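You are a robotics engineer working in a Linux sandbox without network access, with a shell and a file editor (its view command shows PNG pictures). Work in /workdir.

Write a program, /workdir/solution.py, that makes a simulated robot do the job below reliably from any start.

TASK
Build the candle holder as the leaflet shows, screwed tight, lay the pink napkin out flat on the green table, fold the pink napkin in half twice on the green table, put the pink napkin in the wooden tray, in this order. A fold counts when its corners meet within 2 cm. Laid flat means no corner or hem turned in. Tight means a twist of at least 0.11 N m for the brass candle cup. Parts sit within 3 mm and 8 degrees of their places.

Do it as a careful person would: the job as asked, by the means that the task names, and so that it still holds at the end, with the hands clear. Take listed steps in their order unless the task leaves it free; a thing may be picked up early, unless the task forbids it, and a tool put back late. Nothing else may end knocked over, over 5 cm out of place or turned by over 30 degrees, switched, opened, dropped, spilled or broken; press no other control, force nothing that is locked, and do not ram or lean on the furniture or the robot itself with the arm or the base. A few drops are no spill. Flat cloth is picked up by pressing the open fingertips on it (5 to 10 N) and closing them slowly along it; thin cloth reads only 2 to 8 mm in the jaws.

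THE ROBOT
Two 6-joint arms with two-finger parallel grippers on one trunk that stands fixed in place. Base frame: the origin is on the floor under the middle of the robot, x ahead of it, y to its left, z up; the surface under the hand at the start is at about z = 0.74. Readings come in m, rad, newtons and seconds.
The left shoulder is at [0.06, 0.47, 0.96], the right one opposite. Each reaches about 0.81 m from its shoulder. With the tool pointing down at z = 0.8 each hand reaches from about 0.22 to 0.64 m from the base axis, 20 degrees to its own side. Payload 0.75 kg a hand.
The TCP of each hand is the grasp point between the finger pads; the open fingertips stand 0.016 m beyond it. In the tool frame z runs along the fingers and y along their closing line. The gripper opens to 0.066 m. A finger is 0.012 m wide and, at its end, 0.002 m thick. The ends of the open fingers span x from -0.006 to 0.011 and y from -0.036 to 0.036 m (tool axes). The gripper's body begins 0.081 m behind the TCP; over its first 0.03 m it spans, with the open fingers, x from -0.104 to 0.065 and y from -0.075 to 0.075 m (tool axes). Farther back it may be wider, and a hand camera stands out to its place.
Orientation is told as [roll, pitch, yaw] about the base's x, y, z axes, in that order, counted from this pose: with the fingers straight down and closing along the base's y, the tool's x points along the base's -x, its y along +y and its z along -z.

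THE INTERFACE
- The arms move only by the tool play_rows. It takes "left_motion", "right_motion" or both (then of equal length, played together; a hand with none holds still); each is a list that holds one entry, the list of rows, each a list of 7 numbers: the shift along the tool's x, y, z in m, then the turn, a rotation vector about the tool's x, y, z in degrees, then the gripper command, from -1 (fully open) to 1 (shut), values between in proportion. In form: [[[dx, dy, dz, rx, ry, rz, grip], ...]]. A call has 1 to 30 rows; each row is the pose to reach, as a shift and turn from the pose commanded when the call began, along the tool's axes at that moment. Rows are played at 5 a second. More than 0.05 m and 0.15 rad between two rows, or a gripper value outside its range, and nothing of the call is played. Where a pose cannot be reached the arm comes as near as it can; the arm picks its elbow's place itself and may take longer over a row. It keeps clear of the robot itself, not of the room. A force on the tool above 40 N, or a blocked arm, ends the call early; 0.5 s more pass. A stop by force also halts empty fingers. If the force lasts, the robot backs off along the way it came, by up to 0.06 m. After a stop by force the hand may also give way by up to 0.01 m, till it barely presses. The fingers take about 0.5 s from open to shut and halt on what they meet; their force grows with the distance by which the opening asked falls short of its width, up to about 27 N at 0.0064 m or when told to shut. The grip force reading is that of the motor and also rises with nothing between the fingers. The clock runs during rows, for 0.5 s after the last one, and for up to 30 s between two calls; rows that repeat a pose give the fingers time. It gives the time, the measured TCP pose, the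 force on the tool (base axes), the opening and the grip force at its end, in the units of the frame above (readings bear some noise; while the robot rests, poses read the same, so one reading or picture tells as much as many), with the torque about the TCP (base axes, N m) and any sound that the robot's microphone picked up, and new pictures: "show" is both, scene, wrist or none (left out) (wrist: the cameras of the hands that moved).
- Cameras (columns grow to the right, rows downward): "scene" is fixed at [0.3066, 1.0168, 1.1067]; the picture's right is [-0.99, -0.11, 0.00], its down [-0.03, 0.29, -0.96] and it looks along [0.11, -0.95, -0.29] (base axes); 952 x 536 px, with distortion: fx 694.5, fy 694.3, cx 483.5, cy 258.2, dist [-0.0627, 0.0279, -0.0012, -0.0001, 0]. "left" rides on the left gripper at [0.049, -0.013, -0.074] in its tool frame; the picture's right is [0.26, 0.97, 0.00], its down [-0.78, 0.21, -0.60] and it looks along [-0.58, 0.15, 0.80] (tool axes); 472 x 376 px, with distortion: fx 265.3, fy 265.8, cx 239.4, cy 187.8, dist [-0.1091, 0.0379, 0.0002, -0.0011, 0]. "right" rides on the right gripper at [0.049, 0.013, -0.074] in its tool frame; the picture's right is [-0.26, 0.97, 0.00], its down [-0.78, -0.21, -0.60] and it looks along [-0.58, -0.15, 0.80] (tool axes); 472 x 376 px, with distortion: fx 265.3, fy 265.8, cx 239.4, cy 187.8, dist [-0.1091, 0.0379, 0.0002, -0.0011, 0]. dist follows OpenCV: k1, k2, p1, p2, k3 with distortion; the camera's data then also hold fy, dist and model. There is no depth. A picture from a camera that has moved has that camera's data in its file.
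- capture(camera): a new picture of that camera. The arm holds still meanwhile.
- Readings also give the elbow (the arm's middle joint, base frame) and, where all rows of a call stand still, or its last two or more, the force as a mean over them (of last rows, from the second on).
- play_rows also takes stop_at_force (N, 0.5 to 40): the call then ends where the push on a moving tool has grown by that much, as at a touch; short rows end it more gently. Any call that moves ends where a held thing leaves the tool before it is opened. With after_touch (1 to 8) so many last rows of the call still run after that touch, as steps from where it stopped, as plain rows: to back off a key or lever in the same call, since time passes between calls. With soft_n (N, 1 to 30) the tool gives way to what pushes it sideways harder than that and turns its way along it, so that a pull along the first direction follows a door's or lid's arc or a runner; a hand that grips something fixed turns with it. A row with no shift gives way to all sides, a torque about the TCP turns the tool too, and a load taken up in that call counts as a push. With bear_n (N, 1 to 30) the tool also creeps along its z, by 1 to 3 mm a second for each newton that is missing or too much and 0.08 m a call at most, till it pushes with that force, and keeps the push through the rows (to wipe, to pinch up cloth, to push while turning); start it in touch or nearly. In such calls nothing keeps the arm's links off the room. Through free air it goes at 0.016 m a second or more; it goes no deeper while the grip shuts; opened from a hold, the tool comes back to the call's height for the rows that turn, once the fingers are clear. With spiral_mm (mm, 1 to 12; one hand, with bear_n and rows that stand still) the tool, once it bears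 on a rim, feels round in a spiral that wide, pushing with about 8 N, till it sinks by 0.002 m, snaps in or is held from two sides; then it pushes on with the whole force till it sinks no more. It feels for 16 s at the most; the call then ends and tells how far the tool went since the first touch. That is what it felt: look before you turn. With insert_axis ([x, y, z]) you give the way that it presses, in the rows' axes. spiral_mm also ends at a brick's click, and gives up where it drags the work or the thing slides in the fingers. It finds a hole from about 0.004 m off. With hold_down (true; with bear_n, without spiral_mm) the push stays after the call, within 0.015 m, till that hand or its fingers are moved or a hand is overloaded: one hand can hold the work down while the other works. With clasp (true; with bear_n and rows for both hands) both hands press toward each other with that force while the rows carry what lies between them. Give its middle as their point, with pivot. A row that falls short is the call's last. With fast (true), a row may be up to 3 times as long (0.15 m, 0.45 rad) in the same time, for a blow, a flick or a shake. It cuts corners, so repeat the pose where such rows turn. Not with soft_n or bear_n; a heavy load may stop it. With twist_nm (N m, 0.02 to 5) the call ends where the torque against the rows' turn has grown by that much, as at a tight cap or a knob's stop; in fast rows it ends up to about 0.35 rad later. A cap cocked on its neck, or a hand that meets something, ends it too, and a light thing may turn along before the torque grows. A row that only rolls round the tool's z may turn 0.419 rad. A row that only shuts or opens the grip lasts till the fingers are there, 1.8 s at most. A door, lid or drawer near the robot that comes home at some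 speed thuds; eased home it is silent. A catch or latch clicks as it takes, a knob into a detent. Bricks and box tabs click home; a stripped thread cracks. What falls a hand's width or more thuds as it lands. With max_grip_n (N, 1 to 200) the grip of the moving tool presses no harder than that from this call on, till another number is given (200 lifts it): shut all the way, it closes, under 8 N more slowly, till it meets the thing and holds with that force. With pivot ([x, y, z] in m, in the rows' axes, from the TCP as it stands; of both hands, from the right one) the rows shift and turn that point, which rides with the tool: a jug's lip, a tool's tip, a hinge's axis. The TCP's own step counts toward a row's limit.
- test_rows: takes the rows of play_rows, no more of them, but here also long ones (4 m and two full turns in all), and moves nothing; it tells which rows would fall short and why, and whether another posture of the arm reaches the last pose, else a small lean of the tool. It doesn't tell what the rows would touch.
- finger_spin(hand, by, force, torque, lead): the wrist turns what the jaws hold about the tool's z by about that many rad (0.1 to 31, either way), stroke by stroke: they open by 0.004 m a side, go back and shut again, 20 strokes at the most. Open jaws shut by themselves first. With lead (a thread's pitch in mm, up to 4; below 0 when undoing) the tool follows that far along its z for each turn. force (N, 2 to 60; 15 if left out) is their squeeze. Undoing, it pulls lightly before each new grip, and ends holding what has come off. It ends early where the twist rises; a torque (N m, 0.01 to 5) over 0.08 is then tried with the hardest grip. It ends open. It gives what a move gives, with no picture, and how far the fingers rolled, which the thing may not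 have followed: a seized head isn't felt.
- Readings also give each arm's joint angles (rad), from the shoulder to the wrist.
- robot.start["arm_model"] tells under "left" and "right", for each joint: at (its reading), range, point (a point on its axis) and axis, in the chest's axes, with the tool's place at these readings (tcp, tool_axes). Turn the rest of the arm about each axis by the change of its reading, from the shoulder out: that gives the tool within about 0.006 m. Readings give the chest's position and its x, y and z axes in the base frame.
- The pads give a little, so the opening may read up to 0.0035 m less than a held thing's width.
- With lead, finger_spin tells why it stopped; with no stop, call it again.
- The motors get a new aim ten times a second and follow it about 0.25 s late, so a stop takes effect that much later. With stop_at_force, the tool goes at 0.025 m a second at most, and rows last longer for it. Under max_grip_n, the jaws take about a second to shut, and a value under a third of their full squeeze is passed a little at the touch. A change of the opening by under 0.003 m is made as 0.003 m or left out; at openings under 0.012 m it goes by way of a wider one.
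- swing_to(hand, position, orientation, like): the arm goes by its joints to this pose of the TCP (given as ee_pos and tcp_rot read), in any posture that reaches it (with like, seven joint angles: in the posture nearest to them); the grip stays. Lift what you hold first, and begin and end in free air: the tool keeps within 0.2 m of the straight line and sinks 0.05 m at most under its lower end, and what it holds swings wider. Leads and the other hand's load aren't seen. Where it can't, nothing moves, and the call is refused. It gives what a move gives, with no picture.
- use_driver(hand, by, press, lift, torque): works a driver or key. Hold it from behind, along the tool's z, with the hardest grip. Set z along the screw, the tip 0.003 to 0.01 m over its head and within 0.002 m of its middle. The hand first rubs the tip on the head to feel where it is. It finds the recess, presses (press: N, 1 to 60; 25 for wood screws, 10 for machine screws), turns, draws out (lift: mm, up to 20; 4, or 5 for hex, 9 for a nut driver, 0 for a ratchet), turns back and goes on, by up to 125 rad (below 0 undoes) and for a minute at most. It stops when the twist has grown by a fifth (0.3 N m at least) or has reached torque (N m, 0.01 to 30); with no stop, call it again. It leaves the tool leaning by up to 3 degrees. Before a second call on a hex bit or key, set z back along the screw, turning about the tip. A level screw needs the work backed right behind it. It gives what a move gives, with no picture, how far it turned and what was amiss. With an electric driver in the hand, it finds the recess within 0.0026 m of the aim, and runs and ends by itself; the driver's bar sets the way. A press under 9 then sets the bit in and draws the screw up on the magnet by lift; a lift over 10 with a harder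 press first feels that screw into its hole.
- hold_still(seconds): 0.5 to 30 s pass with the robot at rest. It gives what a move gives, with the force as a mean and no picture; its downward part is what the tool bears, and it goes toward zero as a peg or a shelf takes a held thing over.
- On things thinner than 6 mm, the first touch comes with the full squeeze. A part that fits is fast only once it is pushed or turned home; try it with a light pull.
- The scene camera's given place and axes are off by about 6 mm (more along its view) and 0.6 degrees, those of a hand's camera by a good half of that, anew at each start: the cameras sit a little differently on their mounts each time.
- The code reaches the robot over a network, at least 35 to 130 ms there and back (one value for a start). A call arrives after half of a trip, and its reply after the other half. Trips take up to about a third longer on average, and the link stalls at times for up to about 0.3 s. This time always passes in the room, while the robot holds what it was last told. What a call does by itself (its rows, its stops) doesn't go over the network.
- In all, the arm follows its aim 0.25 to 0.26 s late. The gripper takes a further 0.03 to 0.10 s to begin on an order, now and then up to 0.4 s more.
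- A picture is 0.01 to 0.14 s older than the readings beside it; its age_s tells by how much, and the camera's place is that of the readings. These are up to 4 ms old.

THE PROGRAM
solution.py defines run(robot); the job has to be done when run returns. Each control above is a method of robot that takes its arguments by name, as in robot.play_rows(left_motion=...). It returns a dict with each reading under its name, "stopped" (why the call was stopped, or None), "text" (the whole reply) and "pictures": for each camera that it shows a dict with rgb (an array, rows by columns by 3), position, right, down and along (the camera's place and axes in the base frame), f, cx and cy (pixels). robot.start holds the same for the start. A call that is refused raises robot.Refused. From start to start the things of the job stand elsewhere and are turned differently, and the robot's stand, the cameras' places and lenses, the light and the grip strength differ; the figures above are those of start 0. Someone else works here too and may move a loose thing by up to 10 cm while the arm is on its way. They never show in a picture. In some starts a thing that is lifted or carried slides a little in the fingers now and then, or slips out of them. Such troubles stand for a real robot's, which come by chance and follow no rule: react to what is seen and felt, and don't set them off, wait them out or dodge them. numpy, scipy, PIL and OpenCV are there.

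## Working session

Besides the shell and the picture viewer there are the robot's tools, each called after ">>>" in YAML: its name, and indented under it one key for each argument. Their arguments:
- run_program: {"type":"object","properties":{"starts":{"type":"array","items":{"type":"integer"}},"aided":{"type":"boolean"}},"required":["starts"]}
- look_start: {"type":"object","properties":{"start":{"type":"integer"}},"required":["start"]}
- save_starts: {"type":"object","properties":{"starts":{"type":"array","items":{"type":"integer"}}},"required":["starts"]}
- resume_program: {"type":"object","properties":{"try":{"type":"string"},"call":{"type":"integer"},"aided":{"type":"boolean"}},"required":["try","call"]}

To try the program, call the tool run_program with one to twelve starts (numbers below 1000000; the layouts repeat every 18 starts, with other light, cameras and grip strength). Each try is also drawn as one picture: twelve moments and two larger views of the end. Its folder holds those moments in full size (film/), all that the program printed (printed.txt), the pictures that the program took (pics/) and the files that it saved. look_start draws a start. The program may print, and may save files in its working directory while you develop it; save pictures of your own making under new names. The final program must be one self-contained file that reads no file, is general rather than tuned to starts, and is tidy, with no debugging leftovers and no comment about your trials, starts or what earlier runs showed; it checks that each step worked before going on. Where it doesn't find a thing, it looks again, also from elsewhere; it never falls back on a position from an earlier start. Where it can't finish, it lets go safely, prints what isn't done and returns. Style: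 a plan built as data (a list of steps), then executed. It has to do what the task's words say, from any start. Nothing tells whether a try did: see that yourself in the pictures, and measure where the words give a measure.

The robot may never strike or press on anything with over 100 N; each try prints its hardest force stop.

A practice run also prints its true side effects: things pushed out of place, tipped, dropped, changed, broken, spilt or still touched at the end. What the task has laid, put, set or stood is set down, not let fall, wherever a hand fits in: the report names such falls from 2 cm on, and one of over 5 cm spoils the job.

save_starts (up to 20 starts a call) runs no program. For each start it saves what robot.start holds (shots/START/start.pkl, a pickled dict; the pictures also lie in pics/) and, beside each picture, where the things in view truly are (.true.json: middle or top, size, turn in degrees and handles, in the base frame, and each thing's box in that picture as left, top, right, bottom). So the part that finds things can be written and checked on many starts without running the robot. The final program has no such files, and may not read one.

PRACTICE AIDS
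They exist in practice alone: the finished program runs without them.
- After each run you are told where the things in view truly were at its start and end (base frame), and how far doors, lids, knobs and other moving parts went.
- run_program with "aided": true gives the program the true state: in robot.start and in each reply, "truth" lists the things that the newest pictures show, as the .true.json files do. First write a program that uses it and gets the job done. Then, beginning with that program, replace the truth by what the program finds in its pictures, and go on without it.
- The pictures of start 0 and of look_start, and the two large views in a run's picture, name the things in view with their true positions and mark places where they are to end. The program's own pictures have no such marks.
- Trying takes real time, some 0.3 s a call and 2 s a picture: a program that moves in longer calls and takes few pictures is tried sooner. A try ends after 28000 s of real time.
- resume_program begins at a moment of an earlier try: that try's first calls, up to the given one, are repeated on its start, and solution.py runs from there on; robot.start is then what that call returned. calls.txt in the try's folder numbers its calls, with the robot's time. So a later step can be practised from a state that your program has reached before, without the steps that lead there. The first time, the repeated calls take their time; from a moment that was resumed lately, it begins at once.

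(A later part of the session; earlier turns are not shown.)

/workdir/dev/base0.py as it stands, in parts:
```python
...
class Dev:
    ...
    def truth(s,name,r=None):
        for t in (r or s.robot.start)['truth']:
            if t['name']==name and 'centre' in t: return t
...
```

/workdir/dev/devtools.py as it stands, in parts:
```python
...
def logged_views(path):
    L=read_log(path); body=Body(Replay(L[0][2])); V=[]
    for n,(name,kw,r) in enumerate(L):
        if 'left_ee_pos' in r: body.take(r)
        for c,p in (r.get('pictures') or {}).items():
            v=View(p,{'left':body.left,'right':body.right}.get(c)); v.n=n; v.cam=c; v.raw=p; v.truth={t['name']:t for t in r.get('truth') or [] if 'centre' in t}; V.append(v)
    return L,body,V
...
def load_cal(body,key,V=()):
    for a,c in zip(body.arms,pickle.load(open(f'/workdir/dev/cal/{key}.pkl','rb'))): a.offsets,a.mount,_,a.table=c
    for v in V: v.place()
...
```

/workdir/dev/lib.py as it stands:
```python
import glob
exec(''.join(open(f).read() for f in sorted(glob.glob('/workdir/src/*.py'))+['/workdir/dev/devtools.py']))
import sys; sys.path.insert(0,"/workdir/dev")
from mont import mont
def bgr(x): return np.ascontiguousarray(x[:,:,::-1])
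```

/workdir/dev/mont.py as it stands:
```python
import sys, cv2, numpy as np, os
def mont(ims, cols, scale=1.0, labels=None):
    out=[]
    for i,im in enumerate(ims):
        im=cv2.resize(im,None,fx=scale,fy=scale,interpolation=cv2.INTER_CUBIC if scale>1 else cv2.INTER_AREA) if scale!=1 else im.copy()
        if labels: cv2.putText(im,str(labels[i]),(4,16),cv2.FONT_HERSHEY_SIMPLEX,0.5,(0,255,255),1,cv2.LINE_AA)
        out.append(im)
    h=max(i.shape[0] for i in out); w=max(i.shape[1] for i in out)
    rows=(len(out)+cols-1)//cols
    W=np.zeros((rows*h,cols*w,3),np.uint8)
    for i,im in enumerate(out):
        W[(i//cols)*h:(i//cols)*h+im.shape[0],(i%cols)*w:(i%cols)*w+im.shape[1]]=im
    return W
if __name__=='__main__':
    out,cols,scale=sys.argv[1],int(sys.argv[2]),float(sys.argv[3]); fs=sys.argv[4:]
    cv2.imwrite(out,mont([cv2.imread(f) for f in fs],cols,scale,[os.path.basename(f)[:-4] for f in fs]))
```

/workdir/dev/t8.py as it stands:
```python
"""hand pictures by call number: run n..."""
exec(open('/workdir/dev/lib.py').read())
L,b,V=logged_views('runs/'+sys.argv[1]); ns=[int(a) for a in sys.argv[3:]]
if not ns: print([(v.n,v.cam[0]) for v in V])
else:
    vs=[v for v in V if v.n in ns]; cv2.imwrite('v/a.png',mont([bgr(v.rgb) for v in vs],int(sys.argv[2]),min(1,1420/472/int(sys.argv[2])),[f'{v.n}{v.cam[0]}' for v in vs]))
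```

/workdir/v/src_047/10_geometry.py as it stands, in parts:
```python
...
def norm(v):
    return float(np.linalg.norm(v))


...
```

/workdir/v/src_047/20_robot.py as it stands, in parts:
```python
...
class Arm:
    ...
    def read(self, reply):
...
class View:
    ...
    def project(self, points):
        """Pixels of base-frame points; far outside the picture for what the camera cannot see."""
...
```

View /workdir/v/a.png

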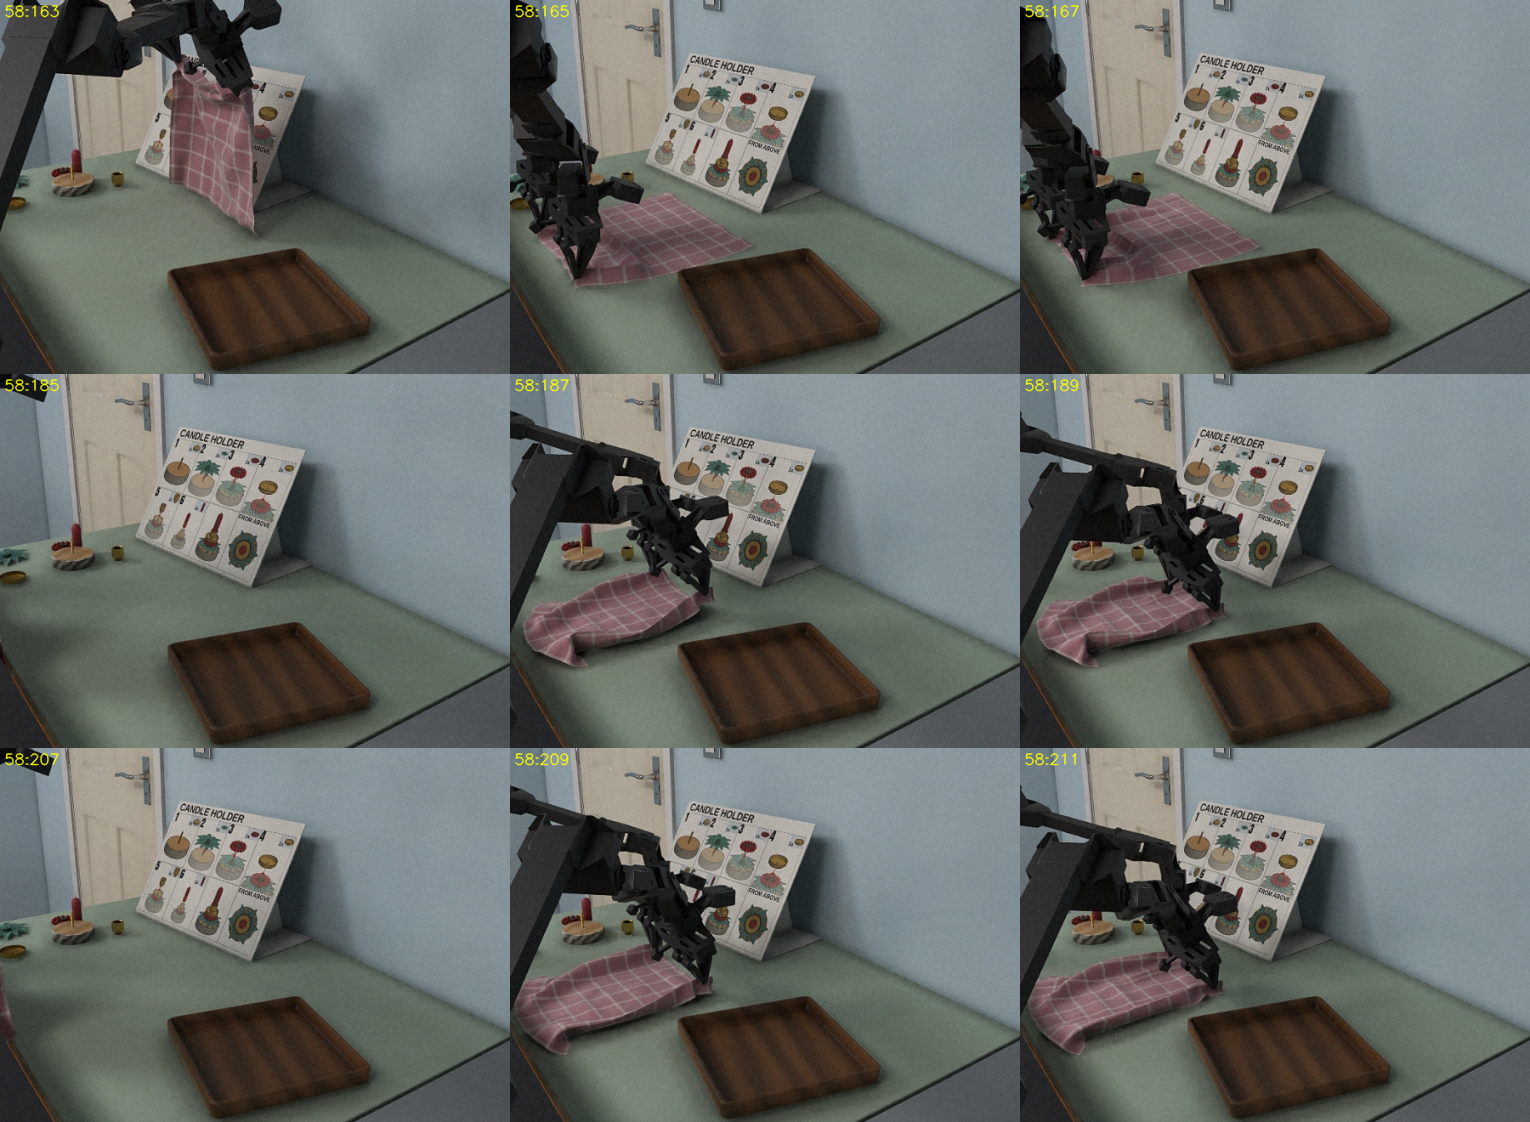

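```bash
cd /workdir; cat > dev/d8.py <<'E'
import re,glob,ast,numpy as np,sys
rows=[]
for d in sorted(sum([glob.glob(f'/workdir/runs/{b}_start*') for b in sys.argv[1].split(',')],[])):
    prev=None; cur=None
    for l in open(d+'/dev.txt').read().split('\n'):
        w=l.split()
        if l.startswith('W sweep'): cur=dict(hem=int(w[2]),t=float(w[5]),c=[],prev=prev)
        elif l.startswith('W carried') and cur is not None and '[[' in l: cur['c'].append(np.array(ast.literal_eval(l[l.index('[['):])))
        elif l.startswith('LOOK') and '[[' in l:
            A=float(w[5]); n=int(w[1])
            if cur and len(cur['c'])==3 and cur['prev']>0.8:
                h,_,e=cur['c']; o=np.argsort(h[:,2]); bot,top=o[:2],o[2:]
                if h[top,2].min()>200 and h[bot,2].max()<120:
                    rows.append((cur['hem'],h[bot,2].mean(),d[-11:],n,cur['prev'],cur['t'],A,h[top,2].mean(),np.linalg.norm(h[top[0],:2]-h[top[1],:2]),np.linalg.norm(h[bot[0],:2]-h[bot[1],:2]),cur['hem']*(h[bot,0].mean()-h[top,0].mean()),cur['hem']*(e[top,0].mean()-e[bot,0].mean()),np.linalg.norm(e[bot[0],:2]-e[bot[1],:2])))
            prev=A; cur=None
print('hem botz run n prevA turn A topz topspan botspan ahead run endspan')
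for r in sorted(rows): print(r[0],'%3.0f'%r[1],r[2],r[3],'%.2f %4.1f -> %.2f'%r[4:7],*['%4.0f'%x for x in r[7:]])
E
python3 dev/d8.py 044,045,046,047,048; grep -n "steps = " -A3 v/src_046/65_napkin.py
```

```text
hem botz run n prevA turn A topz topspan botspan ahead run endspan
-1   4 048_start11 257 0.97 -0.2 -> 0.90  253  127  234   14  276  228
-1   6 045_start11 79 0.90 -0.0 -> 1.01  272  231  303  -16  307  319
-1  10 048_start29 115 0.97 -0.0 -> 0.94  262  194  293   -8  288  295
-1  10 048_start58 174 1.01  0.0 -> 1.02  272  186  310  -13  311  324
-1  11 /047_start1 63 0.94 -0.0 -> 1.00  268  221  312   -9  316  325
-1  15 /048_start1 80 0.94 -0.0 -> 1.00  262  209  282   -4  312  324
-1  18 /044_start1 298 0.96  0.0 -> 0.93  254  214  257  -10  298  260
-1  18 048_start58 152 0.87  0.1 -> 1.01  274  191  313   -6  282  318
-1  19 044_start15 200 0.91  0.1 -> 0.91  266  226  246    7  264  221
-1  20 /045_start3 133 0.92 -0.1 -> 0.94  250  186  264   20  278  276
-1  21 047_start10 157 0.94  0.0 -> 0.97  270  186  265   -1  292  287
-1  22 /048_start4 129 0.84 -0.1 -> 1.01  270  187  307  -11  296  323
-1  22 048_start22 157 0.98  0.0 -> 1.01  274  194  304  -22  313  324
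-1  22 048_start15 203 0.97  0.0 -> 0.95  266  200  264   10  284  307
-1  23 045_start58 93 0.93 -0.1 -> 1.00  277  223  311  -13  296  323
-1  24 048_start10 79 0.88  1.6 -> 0.99  273  196  305    1  296  317
-1  24 /044_start1 320 0.93 -0.0 -> 0.91  265  217  261  -16  260  264
-1  25 /048_start1 104 1.00  0.0 -> 0.99  267  219  312  -12  301  324
-1  25 045_start10 107 0.84  0.1 -> 0.88  292  183  300  -27  280  308
-1  26 048_start51 269 1.00  0.0 -> 1.01  262  222  296  -17  298  312
-1  26 048_start22 133 0.84 -0.0 -> 0.98  277  204  300  -15  282  285
-1  27 048_start22 70 0.94  0.0 -> 1.00  270  204  295  -14  310  324
-1  28 047_start15 138 0.84  0.0 -> 0.86  268  166  291  -20  272  309
-1  32 044_start15 116 0.89  1.7 -> 0.96  284  198  255   14  285  255
-1  36 048_start29 91 0.86  1.6 -> 0.97  272  212  276  -14  284  286
-1  36 044_start33 122 0.91  0.1 -> 0.97  274  222  289  -26  288  300
-1  38 048_start29 188 0.91 -0.0 -> 0.91  264  217  291  -10  274  285
-1  38 /044_start1 241 0.98  1.5 -> 0.98  279  224  299  -24  283  295
-1  38 048_start29 210 0.91 -0.0 -> 0.90  264  216  290   -6  267  280
-1  38 048_start29 232 0.90 -0.0 -> 0.85  264  217  286   -0  254  280
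-1  40 048_start51 247 0.97 -0.0 -> 1.00  279  211  284   -1  286  308
-1  40 /045_start8 82 0.90 -1.7 -> 0.97  274  197  288   -7  286  316
-1  42 048_start51 140 0.92 -1.6 -> 0.88  270  214  253    6  258  277
-1  42 048_start58 266 0.86  1.4 -> 0.94  294  196  309  -18  278  297
-1  42 048_start47 212 0.87 -1.7 -> 0.90  272  208  252  -14  276  259
-1  43 048_start29 164 0.95 -0.0 -> 0.91  272  225  288    2  260  277
-1  50 048_start29 140 0.94  1.6 -> 0.95  274  214  295    2  262  289
1  14 044_start15 235 0.90 -0.0 -> 0.86  262  161  218  -12  286  253
1  14 047_start15 173 0.86  0.0 -> 0.91  287  248  242  -30  302  251
1  16 /044_start1 138 0.97 -0.0 -> 0.97  271  231  276  -20  293  280
1  24 /044_start1 207 0.98 -0.0 -> 0.99  272  221  275  -37  300  282
1  24 /044_start1 277 0.95 -0.0 -> 0.96  274  195  285  -31  280  290
1  24 /044_start0 123 0.99 -0.1 -> 0.99  278  232  312  -25  298  321
1  25 045_start10 149 0.98  0.0 -> 0.99  262  222  269  -12  296  276
1  28 047_start10 206 0.95 -0.0 -> 0.97  270  224  300  -52  288  314
1  28 044_start10 143 0.92  0.1 -> 0.97  272  226  307  -47  299  312
1  30 048_start58 196 1.02  0.0 -> 0.81  274  224  305  -22  250  278
1  30 044_start10 122 0.88  0.0 -> 0.92  256  240  296  -42  266  311
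1  30 048_start15 162 0.96  0.0 -> 0.98  274  203  287  -15  278  293
1  31 /044_start8 108 0.85 -0.2 -> 0.92  282  223  300  -14  279  315
1  31 045_start10 128 0.88 -0.0 -> 0.98  274  247  270  -26  288  278
1  32 045_start65 63 0.92 -0.0 -> 0.96  286  235  309  -24  282  312
1  34 048_start65 112 0.84  0.0 -> 0.88  283  231  292  -24  270  275
1  34 048_start29 254 0.85 -0.0 -> 0.82  280  222  254   15  238  275
1  34 048_start58 240 0.88 -0.0 -> 0.86  286  239  298  -21  258  256
1  35 048_start11 235 0.84  0.3 -> 0.97  282  233  281    0  260  284
1  36 /044_start1 341 0.91  0.1 -> 0.85  258  230  256  -12  246  265
1  36 048_start22 109 0.95 -0.1 -> 0.84  287  236  304  -30  266  292
1  36 048_start58 218 0.81  0.0 -> 0.88  280  201  294  -12  282  303
1  36 048_start65 217 0.89 -0.1 -> 0.87  280  224  279  -21  262  246
1  38 045_start10 71 0.93 -0.0 -> 0.82  279  224  272  -44  231  278
1  38 048_start65 134 0.88  0.0 -> 0.82  284  231  298  -16  260  259
1  46 /044_start8 256 0.99  0.1 -> 0.93  285  240  294  -24  270  299
104:        steps = [(-0.21, HEM_DROP + 0.04, 0, 0.6), (-0.21, HEM_DROP + 0.02, 0, 0.6), (-0.14, HEM_DROP, 0, 0.6),
105-                 (-0.06, HEM_DROP - 0.025, 0, 0.6), (0.03, 0.13, 0, 0.3), (0.12, 0.02, 0, 0),
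106-                 (0.123, 0.001, -0.026, 0), (0.157, 0.001, HEM_GAP + 0.037, 0)]
107-        return [in_line(self.body.arms, centre + toward(angle) * hem * way, across(toward(angle)), max(span + wider, 0.175),
```

```bash
cd /workdir; cat dev/z7.py dev/z2.py dev/mk.sh; for r in 044_start1 045_start10 047_start10 040_start33; do echo $r; ls runs/$r | tr '\n' ' '; grep '^LOOK' runs/$r/dev.txt | head -5 | cut -c1-200; done
```

```text
KEYS=[4,22,40,58,11,29,47,65,0,10,3,8]
VARIANTS=dict(zip(KEYS,[0,1,2,3,3,2,1,0,2,3,0,1]))
def close_ups(f,xy):
    body=f.body; arm=body.left; body.travel({body.right:park_pose(body.right)})
    for yaw in (-1.2,-0.3):
        body.travel({arm:arm.reaching(at(xy-0.035*toward(yaw),0.05),attitude(yaw,-0.1))},grip=-1); body.view(arm)
    f.rise([arm])
def tuck(f,k):
    q=f.napkin.quad; M=q[k-1]+q[k-3]-q[k-2]; rim=f.napkin.rim; R=rim[np.linalg.norm(rim-M,axis=1).argmin()]
    way=unit(q[k-2]-M); say('W tuck',M,R); return R,way
def one(f,a,b,press):
    f.drag(*f.plan([{f.body.left:Station(at(xy,0.001),math.pi/2,0,0.6)} for xy in (a,b)])[1],press=press)
def flip(f):
    f.swept=[NEAR,NEAR]; hem,poses=f.plan_sweep(); arms=f.body.arms
    st=[{arm:Station(poses[0][arm][0]+TIP*poses[0][arm][1][:,2],math.pi/2) for arm in arms}]+f.hem_stations(f.site,-hem,HEM_SPAN)[:-2]
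    c,a=f.site; st.insert(1,in_line(arms,c+toward(a)*hem*0.16,across(toward(a)),HEM_SPAN,0.1,a+math.pi/2,0,0.6))
    poses=f.plan(st)[1]; f.pinch(poses[0],HEM_GAP,7); f.carry(poses[1:4],0.15,rest=3); f.carry(poses[4:],0.14); f.release(arms)
def experiment(robot):
    robot=Recorder(robot); body=Body(robot); load_cal(body,'1'); room,b,f=dev_restore(body,'044_start1/state045.pkl'); f.choose_site()
    f.look(np.array([0.45,0])); R,way=tuck(f,0); close_ups(f,R)
    one(f,R+0.012*way,R+0.045*way,2); f.look(); close_ups(f,R+0.02*way)
    flip(f); f.look(); R,way=tuck(f,3); close_ups(f,R)
    f.square_up(); f.look()
    f.swept=[FAR,FAR]; f.sweep(*f.plan_sweep()); f.look()
def run(robot):
    if robot.start['t']>0.5: return experiment(robot)
    robot,body,room,b,f=dev_setup(robot)
    dev_execute(robot,room,b,f,make_plan(b,f)[9:13],900)
def dev_clear(body,room,b):
    arm=body.left; ty=room.tray[0][1]+0.335 if room.tray else 0
    def true_places():
        body.view()
        for p in PARTS: room.places[p]=true_of(body,p)[:2]
    true_places()
    for _ in range(6):
        near=[p for p in PARTS if room.places[p][1]-p.radius<0.285]
        if not near: break
        p=max(near,key=lambda p:room.places[p][1]); x,y=room.places[p]
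        rot=attitude(-math.pi/2); g=grip_for(min(1.3*p.radius,0.06))
        a=arm.reaching(at((x,y-p.radius-0.02),0.004),rot); z=arm.reaching(at((x,0.30+0.3*p.radius),0.004),rot)
        body.travel({arm:raised(a,0.11)},grip=g); body.go(arm,a); body.go(arm,z,speed=0.1); body.go(arm,raised(z,0.11))
        true_places()
    say('W cleared',{p.name:room.places[p].round(2).tolist() for p in PARTS})
    body.travel({arm:park_pose(arm)})
def dev_setup(robot,clear=True):
    robot=Recorder(robot); body=Body(robot); key=dev_key(robot); f0=f'/workdir/dev/cal/room{key}.pkl'
    if os.path.exists(f0):
        load_cal(body,key); room,b,f=dev_restore(body,f'../dev/cal/room{key}.pkl')
        if robot.start['t']<0.5: body.travel({arm:park_pose(arm) for arm in body.arms})
    else:
        views,spots,share,unsure=calibrate(body)
        pickle.dump([(a.offsets,a.mount,0,a.table) for a in body.arms],open(f'/workdir/dev/cal/{key}.pkl','wb'))
        room=Room(views,spots); b=Builder(body,room); f=Folder(body,room,views); del views
        body.travel({arm:park_pose(arm) for arm in body.arms})
        if not room.tray: f.find_tray()
        dev_save(robot,room,b,f); open(f0,'wb').write(open(f'state{robot.n:03d}.pkl','rb').read())
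    if clear and robot.start['t']<0.5: dev_clear(body,room,b)
    return robot,body,room,b,f
#!/bin/bash
cd /workdir; cat src/*.py dev/devtools.py $(for f in "$@"; do echo dev/$f; done) > solution.py; python3 -m py_compile solution.py && date
044_start1
calls.txt dev.txt film film.png log.pkl nap048.png nap069.png nap081.png nap093.png nap105.png nap117.png nap138.png nap150.png nap162.png nap174.png nap186.png nap207.png nap219.png nap241.png nap255.png nap277.png nap298.png nap320.png nap341.png pics printed.txt solution.py state028.pkl state045.pkl state252.pkl LOOK 48 rt 145 area 0.355 [211. 126. 163. 199.] [248. 239.] [231. 219.] [ 19.  20.   6. 113.] True 0.36 0.795 [[505, 12, 1], [566, -45, 1], [505, -158, 1], [351, 44, 1]]
LOOK 69 rt 298 area 0.969 [321. 283. 316. 303.] [416. 449.] [328. 326.] [12.  6.  2.  5.] True 0.96 0.755 [[608, 161, 6], [610, -153, 1], [285, -158, 1], [316, 107, 1]]
LOOK 81 rt 340 area 0.971 [315. 280. 317. 312.] [431. 434.] [322. 327.] [17.  5.  4. 11.] True 0.97 0.752 [[610, 168, 5], [612, -156, 1], [287, -138, 1], [318, 125, 1]]
LOOK 93 rt 375 area 0.959 [312. 277. 316. 311.] [431. 429.] [322. 326.] [18.  5.  4. 10.] True 0.94 0.753 [[614, 170, 5], [612, -153, 1], [288, -125, 1], [325, 136, 1]]
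LOOK 105 rt 412 area 0.977 [317. 282. 316. 311.] [425. 441.] [330. 323.] [26.  4.  4. 10.] True 0.98 0.75 [[615, 169, 7], [612, -153, 1], [288, -144, 1], [325, 129, 1]]
045_start10
calls.txt dev.txt film film.png log.pkl nap026.png nap050.png nap071.png nap085.png nap107.png nap128.png nap149.png pics printed.txt solution.py state023.pkl state082.pkl LOOK 26 rt 76 area 0.35 [188. 121. 163. 225.] [247. 234.] [206. 240.] [ 1. 23. 17. 92.] True 0.35 0.8 [[503, -55, 1], [550, -125, 1], [458, -247, 1], [368, -22, 1]]
LOOK 50 rt 353 area 0.934 [303. 297. 311. 275.] [415. 424.] [322. 325.] [21.  2.  1.  9.] True 0.9 0.77 [[596, 138, 8], [653, -153, 1], [330, -173, 1], [356, 111, 1]]
LOOK 71 rt 557 area 0.823 [275. 285. 276. 250.] [399. 368.] [287. 326.] [22.  2. 18.  6.] True 0.82 0.771 [[594, 127, 16], [664, -155, 1], [377, -165, 1], [392, 115, 1]]
LOOK 85 rt 643 area 0.837 [287. 268. 278. 254.] [392. 376.] [292. 319.] [23.  8. 13.  1.] True 0.83 0.771 [[596, 131, 12], [666, -154, 1], [376, -167, 1], [386, 96, 1]]
LOOK 107 rt 798 area 0.882 [296. 253. 297. 305.] [416. 397.] [320. 309.] [26. 15.  7.  5.] True 0.88 0.767 [[629, 168, 16], [638, -142, 1], [327, -79, 1], [363, 144, 1]]
047_start10
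calls.txt dev.txt film film.png log.pkl nap026.png nap050.png nap062.png nap076.png nap100.png nap122.png nap136.png nap157.png nap171.png nap185.png nap206.png nap218.png pics printed.txt solution.py state023.pkl state073.pkl state133.pkl state168.pkl state182.pkl LOOK 26 rt 57 area 0.351 [189. 121. 163. 230.] [248. 234.] [206. 240.] [  0.  22.  17. 118.] True 0.35 0.8 [[503, -55, 1], [550, -125, 1], [458, -247, 1], [368, -22, 1]]
LOOK 50 rt 183 area 0.948 [298. 319. 312. 266.] [420. 422.] [318. 326.] [12.  4.  2. 22.] True 0.91 0.769 [[566, 121, 1], [654, -134, 1], [331, -166, 1], [333, 143, 1]]
LOOK 62 rt 233 area 0.62 [231. 231. 218. 282.] [339. 341.] [278. 295.] [27.  1.  4. 12.] True 0.6 0.777 [[474, 186, 1], [535, -43, 1], [318, -10, -99], [271, 163, -41]]
LOOK 76 rt 293 area 0.54 [260. 237. 214. 189.] [332. 302.] [282. 250.] [74.  5.  5.  7.] True 0.56 0.775 [[472, 193, 1], [533, -16, 2], [322, -11, -99], [270, 169, -41]]
LOOK 100 rt 442 area 0.732 [267. 207. 274. 308.] [322. 411.] [310. 319.] [20.  3. 32. 35.] True 0.74 0.771 [[704, 151, 10], [647, -152, 1], [345, -67, 1], [427, 116, 7]]
040_start33
calls.txt dev.txt film film.png log.pkl nap021.png nap046.png nap068.png nap089.png nap101.png nap113.png nap123.png nap135.png nap156.png nap177.png nap189.png nap206.png nap220.png nap239.png nap265.png pics printed.txt solution.py state018.pkl state189.pkl state206.pkl state220.pkl state239.pkl state243.pkl LOOK 21 rt 45 area 0.249 [192.  75. 159. 154.] [196. 215.] [225. 160.] [176.   3.  21. 121.] True 0.27 0.816 [[564, 78, 0], [610, 30, 18], [578, 13, 18], [402, 91, 1]]
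LOOK 46 rt 189 area 0.657 [291. 199. 191. 310.] [326. 359.] [279. 313.] [ 0. 12.  1. 32.] True 0.65 0.772 [[309, 94, 1], [591, 143, 1], [405, -117, 1], [276, 40, 1]]
LOOK 68 rt 297 area 0.969 [297. 287. 302. 317.] [434. 415.] [320. 324.] [13. 19.  3.  2.] True 0.96 0.758 [[323, 173, 1], [607, 190, 1], [617, -134, 1], [326, -97, 1]]
LOOK 89 rt 437 area 0.893 [303. 311. 253. 307.] [410. 419.] [307. 325.] [ 4. 10. 10.  5.] True 0.87 0.768 [[294, 171, 1], [588, 163, 1], [524, -149, 1], [304, -118, 1]]
LOOK 101 rt 481 area 0.872 [300. 301. 254. 311.] [427. 396.] [311. 321.] [ 8. 19.  6.  3.] True 0.87 0.759 [[300, 167, 1], [590, 172, 1], [591, -148, 1], [334, -105, 1]]
```

```bash
cd /workdir; cat src/10_geometry.py src/40_seeing.py; sed -n 1,140p src/55_holder.py
```

```text
import dataclasses
import functools
import itertools
import math

import cv2
import numpy as np

TABLE_Z = 0.74          # height of the table top
TIP = 0.016             # the fingertips stand this far beyond the TCP
OPENING = 0.066         # widest gap of the fingers
DOWN = np.diag([-1.0, 1.0, -1.0])
UP = np.array([0.0, 0.0, 1.0])


class Failed(Exception):
    """A step could not be done."""


class Again(Failed):
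    """A step went wrong in a way that another try may mend."""


class Undone(Again):
    """What an earlier step did no longer holds."""


# --------------------------------------------------------------------------------------------
# Geometry
# --------------------------------------------------------------------------------------------

def norm(v):
    return float(np.linalg.norm(v))


def unit(v):
    return np.asarray(v, float) / np.maximum(np.linalg.norm(v, axis=-1, keepdims=True), 1e-12)


def dot(a, b):
    return (a * b).sum(-1)


def turn(vector):
    """Rotation matrix of a rotation vector."""
    return cv2.Rodrigues(np.array(vector, float))[0]


def turn_of(matrix):
    """Rotation vector of a rotation matrix."""
    skew = np.array([matrix[2, 1] - matrix[1, 2], matrix[0, 2] - matrix[2, 0], matrix[1, 0] - matrix[0, 1]]) / 2
    cosine = (np.trace(matrix) - 1) / 2
    if cosine < -0.99:
        return cv2.Rodrigues(np.array(matrix))[0].ravel()
    return unit(skew) * math.atan2(norm(skew), cosine)


def wrap(angle):
    return (angle + math.pi) % (2 * math.pi) - math.pi


def heading(v):
    return math.atan2(v[1], v[0])


def toward(angle):
    return np.array([math.cos(angle), math.sin(angle)])


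def across(v):
    """The plane vector turned a quarter turn to the left."""
    return np.array([-v[1], v[0]])


def at(xy, height=0.0):
    """The point at this height over the table."""
    return np.array([xy[0], xy[1], TABLE_Z + height])


def attitude(yaw, lean=0.0):
    """Tool orientation: fingers down, closing across the heading yaw, their tips leaning out along it."""
    return turn(UP * yaw) @ turn([0, -lean, 0]) @ DOWN


def yaw_of(rot):
    return heading(rot[:2, 1]) - math.pi / 2


def between(a, b, share):
    """The pose a share of the way from pose a to pose b."""
    return a[0] + share * (b[0] - a[0]), turn(share * turn_of(b[1] @ a[1].T)) @ a[1]


def fit_rectangle(points):
    """The smallest rectangle round plane points: its centre, the heading nearest to x of a side, and its sizes."""
    centre, sizes, degrees = cv2.minAreaRect((1000 * points).astype(np.float32))
    quarters = round(degrees / 90)
    return np.array(centre) / 1000, math.radians(degrees - 90 * quarters), np.roll(sizes, quarters) / 1000


class Box:
    """A box, or an array of like boxes: the middle, the axes as columns, and the half sizes along them."""

    def __init__(self, middle, axes, half):
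        self.middle, self.axes, self.half = np.array(middle, float), np.array(axes, float), np.array(half, float)

    def gap(self, other):
        """The widest slab that fits between the two boxes; below zero where they overlap."""
        own, others = np.broadcast_arrays(self.axes, other.axes)
        a, b = np.swapaxes(own, -1, -2), np.swapaxes(others, -1, -2)
        mixed = np.cross(a[..., None, :], b[..., None, :, :]).reshape(*a.shape[:-2], 9, 3)
        normals = np.concatenate([a, b, mixed], -2)
        lengths = np.linalg.norm(normals, axis=-1)
        gaps = (np.abs(normals @ (other.middle - self.middle)[..., None])[..., 0]
                - np.abs(normals @ own) @ self.half - np.abs(normals @ others) @ other.half)
        return np.where(lengths > 1e-3, gaps / np.maximum(lengths, 1e-3), -1).max(-1)


def slab(centre, angle, half, height):
    """A box that stands on the table, with these half sizes along and across a heading."""
    return Box(at(centre, height / 2), turn(UP * angle), (*half, height / 2))


def hand_box(pose):
    """The gripper's body and wrist, with the TCP at this pose or these poses."""
    return Box(pose[0] + pose[1] @ [-0.0195, 0, -0.135], pose[1], [0.0845, 0.075, 0.06])


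STAND = Box((-0.1, 0, 0.81), np.eye(3), (0.28, 0.7, 0.03))     # the slab that carries the arms
TABLE = Box((0.6, 0, TABLE_Z - 0.1), np.eye(3), (1.0, 1.0, 0.1))


def raised(pose, height):
    return pose[0] + UP * height, pose[1]


def tipped(tip, rot):
    """The pose that has the fingertips over tip, with their lower edge at its height."""
    return tip - rot @ [0.003, 0, TIP] + 0.005 * np.abs(rot[..., 2, :1]) * UP, rot


def cheapest(cost, pos, rot, complaint):
    """The pose of least cost."""
    best = np.argmin(cost)
    if not np.isfinite(cost[best]):
        raise Failed(complaint)
    return pos[best], rot[best]


# --------------------------------------------------------------------------------------------
# Seeing: colours, and the table top from above
# --------------------------------------------------------------------------------------------

def log_colour(rgb):
    """Red over green, blue over green and brightness, as logarithms."""
    logs = np.log(cv2.GaussianBlur(rgb.astype(np.float32), (0, 0), 0.6) + 4)
    return np.stack([logs[..., 0] - logs[..., 1], logs[..., 2] - logs[..., 1], logs.mean(2)], -1)


def table_colour(views):
    """The log colour of the green table, as the camera of these views renders it."""
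    modes = []
    for view in views:
        colours = log_colour(view.rgb)[view.free]
        colours = colours[(colours[:, :2].sum(1) < -0.04) & (colours[:, 2] > np.percentile(colours[:, 2], 30))]
        if len(colours) > 5000:
            counts, reds, blues = np.histogram2d(colours[:, 0], colours[:, 1], 100, [[-0.5, 0.5]] * 2)
            i, j = np.unravel_index(cv2.GaussianBlur(counts, (0, 0), 1.5).argmax(), counts.shape)
            near = np.linalg.norm(colours[:, :2] - [reds[i] + 0.005, blues[j] + 0.005], axis=1) < 0.04
            modes.append(np.median(colours[near], 0))
    if not modes:
        raise Failed("the green table is not in view")
    return np.median(modes, 0).astype(np.float32)


def near_colour(tint, first, last, within):
    """Which pixels lie within this distance of the stretch of hues from first to last."""
    line = np.subtract(last, first)
    share = np.clip((tint[..., :2] - first) @ line / max(line @ line, 1e-9), 0, 1)
    return np.linalg.norm(tint[..., :2] - first - share[..., None] * line, axis=-1) < within


def is_table(tint):
    return near_colour(tint, (0, 0), (0.02, 0), 0.07) & (tint[..., 2] > -0.9)


def is_pink(tint):
    return near_colour(tint, (0.38, 0.16), (0.5, 0.19), 0.065)


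def is_cloth(tint):
    return near_colour(tint, (0.15, 0.07), (0.52, 0.19), 0.075) & (tint[..., 0] > 0.095) & (tint[..., 2] > -1.2)


def disc(radius):
    return cv2.getStructuringElement(cv2.MORPH_ELLIPSE, (2 * radius + 1,) * 2)


def grown(mask, radius):
    """The mask grown by this many pixels, or shrunk if they are below zero."""
    return (cv2.dilate if radius > 0 else cv2.erode)(mask.astype(np.uint8), disc(abs(radius))) > 0


class Map:
    """A square of a level over the table as seen from above; rows run along x and columns along y."""

    def __init__(self, views, centre, half, height=0.001, step=0.001):
        self.step, self.origin = step, np.asarray(centre)[:2] - half
        count = round(2 * half / step)
        self.xy = self.origin + step * np.stack(np.mgrid[:count, :count], -1)
        points = np.dstack([self.xy, np.full((count, count), TABLE_Z + height)])
        self.tints = np.array([view.sample(view.tint, points) for view in views])
        self.seen = np.array([view.sample(view.free.astype(np.float32), points) > 0.99 for view in views])
        sharpness = np.array([(view.pos[2] - TABLE_Z) / np.linalg.norm(points - view.pos, axis=-1) ** 3 for view in views])
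        self.best = (sharpness * self.seen).argmax(0)
        self.tint = np.take_along_axis(self.tints, self.best[None, ..., None], 0)[0]
        self.known = self.seen.any(0)

    def anywhere(self, test):
        """The pixels that pass a colour test in at least one view."""
        return np.any([test(tint) & seen for tint, seen in zip(self.tints, self.seen)], 0)

    def read(self, image, xy):
        """Values of an image of this map at an array of places."""
        pixels = (np.asarray(xy) - self.origin)[..., ::-1] / self.step
        values = pick(np.asarray(image, np.float32), pixels.reshape(1, -1, 2))
        return values.reshape(pixels.shape[:-1] + np.shape(image)[2:])

    def outline(self, mask):
        """The places along the rim of the mask's largest patch, counterclockwise, one step apart."""
        contours = cv2.findContours(mask.astype(np.uint8), cv2.RETR_EXTERNAL, cv2.CHAIN_APPROX_NONE)[0]
        rim = self.origin + self.step * max(contours, key=cv2.contourArea)[:, 0, ::-1]
        if cv2.contourArea(rim.astype(np.float32), True) < 0:
            rim = rim[::-1]
        rim = sum(np.roll(rim, k, 0) for k in range(-2, 3)) / 5
        rim = np.r_[rim, rim[:1]]
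        way = np.r_[0, np.cumsum(np.linalg.norm(np.diff(rim, axis=0), axis=1))]
        return np.stack([np.interp(np.arange(0, way[-1], self.step), way, rim[:, k]) for k in (0, 1)], 1)


# --------------------------------------------------------------------------------------------
# Building the candle holder
# --------------------------------------------------------------------------------------------

class Builder:
    """The left hand's work on the candle holder."""

    def __init__(self, body, room):
        self.body, self.room, self.arm = body, room, body.left
        self.held = None        # the part in the fingers
        self.middle = None      # the middle of its underside, in tool axes
        self.axis = None        # and its axis
        self.level = 0.0        # how much higher than it is the holder's place feels to the hand

    def go(self, *path, **options):
        return self.body.go(self.arm, *path, **options)

    def over(self, xy, height, rot):
        """The pose near this orientation that has the fingertips at this height over a place."""
        return self.arm.reaching(at(xy, height), rot) or (at(xy, height) - TIP * rot[:, 2], rot)

    def fly(self, pose, **options):
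        """Take the empty hand over everything on the table to a pose."""
        height = max(height for _, _, height in self.room.things()) + 0.035
        here = self.arm.pose
        if norm(pose[0][:2] - here[0][:2]) > 0.02 or norm(turn_of(pose[1] @ here[1].T)) > 0.3:
            if self.arm.tip[2] < TABLE_Z + height - 0.01:
                self.go(self.over(self.arm.tip, height, here[1]))
            self.body.travel({self.arm: raised(pose, max(0, TABLE_Z + height + TIP - pose[0][2]))}, **options)
        self.go(pose, **options)

    def crowding(self, part, pos, rot):
        """For poses with the fingers round a part: how hemmed in the hand is; infinite where it cannot go."""
        arm = self.arm
        outward = 0.015 * unit((pos - arm.shoulder) * [1, 1, 0])
        hand = [hand_box((pos, rot)), Box(pos + rot @ [0.003, 0, 0], rot, (0.012, part.gap / 2 + 0.008, TIP)),
                Box(pos + rot @ [0, 0, -0.05], rot, (0.03, part.gap / 2 + 0.022, 0.034))]
        open_to_it = arm.reaches(pos, rot) & arm.reaches(pos + outward + 0.04 * UP, rot) & (hand[0].gap(TABLE) > 0)
        cost = np.where(open_to_it, 0.1 * arm.wrist(pos, rot)[:, 5] ** 2, np.inf)
        for box in self.room.boxes(part):
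            cost += 400 * np.maximum(0.012 - np.min([own.gap(box) for own in hand], 0), 0)
        return cost

    def grasp_pose(self, part, xy, view=None):
        """The most upright pose that has the fingertips down round a standing part, clear of its neighbours."""
        yaws, leans = np.meshgrid(np.radians(np.arange(-90, 91, 10)), np.arange(-10, 17) * 0.05)
        rot = np.array([attitude(self.arm.bearing(xy) + yaw, lean) for yaw, lean in zip(yaws.flat, leans.flat)])
        pos = at(xy, part.ledge + 0.005) - rot @ [0.001, 0, TIP - 0.005]
        cost = self.crowding(part, pos, rot) + 6 * np.abs(leans).ravel()
        if view and part.ledge == 0:
            tips = [at(xy) + rot @ [x, y * part.gap / 2, 0] for x in (-0.008, 0, 0.012) for y in (-1.1, -0.9, 0.9, 1.1)]
            cost += 3 * view.sample(is_cloth(view.tint).astype(np.float32), np.array(tips)).mean(0)
        return cheapest(cost, pos, rot, "the " + part.name + " is out of reach")

    def search(self, part):
        """Look for a part over the whole left half of the table."""
        views = []
        for x, y, yaw in ((0.28, 0.40, -0.3), (0.42, 0.42, -1.0), (0.42, 0.25, -0.2), (0.30, 0.18, -0.6), (0.36, 0.05, 0.2)):
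            self.fly(self.over((x, y), 0.22, attitude(yaw)), grip=-1)
            views.append(self.body.view(self.arm))
        xy, fit = find_part(views, part.patch, (0.48, 0.22), 0.38, 0.003, others=self.room.others(part))
        say("W search", part.name, xy, fit)
        if fit < 0.3:
            raise Again("the " + part.name + " is not to be seen")
        self.room.places[part] = xy

    def sight(self, part):
        """Hover over a part until it is seen standing right under the hand. Returns the pose to take it in."""
        view, others = None, self.room.others(part)
        for _ in range(8):
            xy = self.room.places[part]
            rot = self.grasp_pose(part, xy, view)[1]
            self.fly(self.over(xy, 0.11, rot), grip=-1)
            view = self.body.view(self.arm)
            found, fit = find_part([view], part.patch, xy, 0.015, others=others)
            if fit < 0.5:
                found, fit = find_part([view], part.patch, xy, 0.12, 0.002, others=others)
            axis = UP
            if fit > 0.35 and part.profile:
                found, axis, fit = find_stance(view, part, found, others)
            say("W sight", part.name, found, axis[2], round(fit, 2), true_of(self.body, part) - np.r_[found, 0])
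            if fit < 0.35:
                self.search(part)
                continue
            self.room.places[part] = found
            pose = self.grasp_pose(part, found, view)
            if norm(found - xy) < 0.012 and axis[2] == 0:
                self.stand_up(part, found, axis)
            elif norm(found - xy) < 0.012 and norm(turn_of(pose[1] @ rot.T)) < 0.4:
                return pose
        raise Again("the " + part.name + " is not where it was seen")

    def sink(self, pose, heights):
        """Come down to a pose by these heights over it, mending the hand's drift at each."""
        for height in heights:
            self.body.follow({self.arm: [between(self.arm.pose, raised(pose, height), 0.6), raised(pose, height)]})
        for _ in range(3):
            if norm((pose[0] - self.arm.pos)[:2]) > 0.0009:
                self.body.follow({self.arm: [raised(pose, heights[-1])]})

    def shut(self, part):
        """Shut the fingers on a part. Tells whether it is in them; if not, they open again."""
        arm = self.arm
        self.body.still([arm], [grip_for(width) for width in np.linspace(arm.width, part.width - 0.003, 4)[1:]] + [1])
        say("W grip", part.name, arm.width, arm.force)
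        if not -0.005 < arm.width - part.width < 0.003:
            self.body.still([arm], [grip_for(part.gap)])
            return False
        self.held = part
        return True

    def close_on(self, part, pose, above, hold, foot, axis):
        """From above a pose, feel for its ledge with the fingertips, rise by hold and grip the part."""
        arm, body = self.arm, self.body
        body.still([arm], [grip_for(part.gap)])
        self.sink(pose, [above - 0.005])
        self.go(raised(pose, 0.003), speed=0.05)
        body.follow({arm: [raised(pose, -0.001)] * 2}, press=2.0)
        level = arm.pos[2] - pose[0][2]
        say("W touch", part.name, arm.pos - pose[0], arm.force)
        if level > 0.007:
            self.go(raised(pose, above))
            raise Again("a finger came down on something beside the " + part.name)
        body.follow({arm: [raised(pose, level + hold * share) for share in (0, 0.4, 0.8, 1, 1, 1)]})
        if hold > 0.005:
            body.settle({arm: raised(pose, level + hold)}, within=0.0015, tries=2)
        self.note_hold(foot + level * UP, axis)
        if not self.shut(part):
            raise Again("the " + part.name + " is not in the fingers")

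    def note_hold(self, foot, axis):
        """Note how a part with this underside and axis sits between the fingers."""
        self.axis = unit(self.arm.rot.T @ axis * [1, 0, 1])
        self.middle = self.arm.rot.T @ (foot - self.arm.pos) * [1, 0, 1]

    def take(self, part):
        """Find a part and grip it where it stands."""
        pose, seen = self.sight(part), self.room.places[part]
        above = part.height - part.ledge + 0.012
        self.go(raised(pose, above), grip=-1)
```

```bash
cd /workdir; ls -d runs/04[1-6]*; for d in runs/046*; do echo $d; grep -E '^W (tuck|sweep|square|pinch|carried)|^LOOK' $d/dev.txt | cut -c1-200 | head -40; ls $d; done | head -90
```

```text
runs/041_start22
runs/042_start22
runs/043_start22
runs/044_start0
runs/044_start1
runs/044_start10
runs/044_start11
runs/044_start15
runs/044_start17
runs/044_start22
runs/044_start29
runs/044_start3
runs/044_start33
runs/044_start4
runs/044_start8
runs/045_start0
runs/045_start10
runs/045_start11
runs/045_start22
runs/045_start29
runs/045_start3
runs/045_start4
runs/045_start40
runs/045_start47
runs/045_start58
runs/045_start65
runs/045_start8
runs/046_start1
runs/046_start1
LOOK 3 rt 6 area 0.992 [321. 281. 317. 312.] [430. 441.] [327. 324.] [25.  4.  5.  3.] True 0.98 0.751 [[615, 168, 2], [620, -154, 2], [294, -148, 1], [318, 126, 1]]
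W tuck [0.2971 0.1652] [0.3112 0.1413]
LOOK 20 rt 42 area 0.986 [315. 282. 317. 311.] [426. 440.] [326. 323.] [24.  4.  4.  4.] True 0.98 0.751 [[615, 168, 2], [619, -153, 2], [294, -148, 1], [323, 121, 1]]
W sweep 1 317 0 0.01 7.07 [0.6077 0.1307] [ 0.6101 -0.1229]
W pinch [19, 16] [0.0018, 0.0054] [0.0018, 0.0054]
W carried [0.0018, 0.0018] [[682, 124, 286], [690, -107, 286], [657, -152, 2], [679, 108, 14]]
W carried [0.0018, 0.0018] [[353, 124, 8], [347, -116, 2], [576, -152, 1], [548, 125, 17]]
LOOK 44 rt 147 area 0.855 [267. 308. 274. 281.] [408. 392.] [280. 324.] [ 7.  7.  5. 30.] True 0.83 0.757 [[350, 156, 2], [348, -152, 2], [576, -152, 1], [548, 125, 17]]
W tuck [0.5813 0.1564] [0.5654 0.1345]
W square 0 0.2 (array([ 0.4445, -0.0044]), -0.01756152267997601)
LOOK 63 rt 195 area 0.783 [247. 299. 266. 285.] [380. 397.] [275. 338.] [ 6.  4.  5. 44.] True 0.77 0.757 [[376, 161, 2], [355, -154, 3], [579, -132, 1], [572, 139, 17]]
W sweep -1 303 0 -0.06 6.52 [0.34  0.129] [ 0.325  -0.1132]
W pinch [16, 16] [0.0021, 0.0021] [0.0021, 0.0021]
W carried [0.0018, 0.0021] [[702, 131, 299], [682, -136, 273], [708, -153, 54], [708, 135, 49]]
W carried [0.0021, 0.0021] [[377, 122, 1], [377, -127, 3], [521, -136, 1], [565, 130, 24]]
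W carried [0.0018, 0.0021] [[378, 110, 2], [371, -119, 8], [521, -136, 1], [565, 131, 25]]
LOOK 84 rt 378 area 0.795 [268. 306. 257. 282.] [391. 397.] [274. 326.] [11.  9.  7. 27.] True 0.78 0.765 [[323, 172, 3], [342, -145, 2], [551, -121, 1], [529, 166, 25]]
calls.txt
dev.txt
film
film.png
log.pkl
nap003.png
nap020.png
nap044.png
nap063.png
nap084.png
pics
printed.txt
solution.py
```

```bash
cd /workdir; python3 dev/t8.py 046_start1 3; cat > dev/n4.py <<'E'
"""crop around true corner k in chosen pictures: run k r n..."""
exec(open('/workdir/dev/lib.py').read())
L,b,V=logged_views('runs/'+sys.argv[1]); load_cal(b,sys.argv[1].split('start')[1],V); k=int(sys.argv[2]); r=int(sys.argv[3]); ns=[int(a) for a in sys.argv[4:]]; ims=[];names=[]
for v in V:
    if v.n not in ns or 'pink napkin' not in v.truth: continue
    p=v.project(np.array(v.truth['pink napkin']['own_corners'][k])); z=240/r
    im=cv2.getRectSubPix(bgr(v.rgb),(2*r,2*r),tuple(map(float,p))); im=cv2.resize(im,(480,480),interpolation=cv2.INTER_CUBIC); cv2.circle(im,(240,240),2,(0,255,255),-1); ims.append(im); names.append(f'{v.n}{v.cam[0]}')
cv2.imwrite('v/a.png',mont(ims,3,1,names))
E
```

```text
[(0, 'r'), (2, 'l'), (3, 'r'), (6, 'l'), (8, 'l'), (19, 'l'), (20, 'r'), (23, 'l'), (25, 'l'), (36, 's'), (38, 's'), (43, 'l'), (44, 'r'), (47, 'l'), (49, 'l'), (62, 'l'), (63, 'r'), (73, 's'), (75, 's'), (77, 's'), (83, 'l'), (84, 'r')]
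```

```bash
cd /workdir; python3 dev/n4.py 046_start1 3 100 6 8 23 25 47 49 62 83 43
```

```text
(no output)
```

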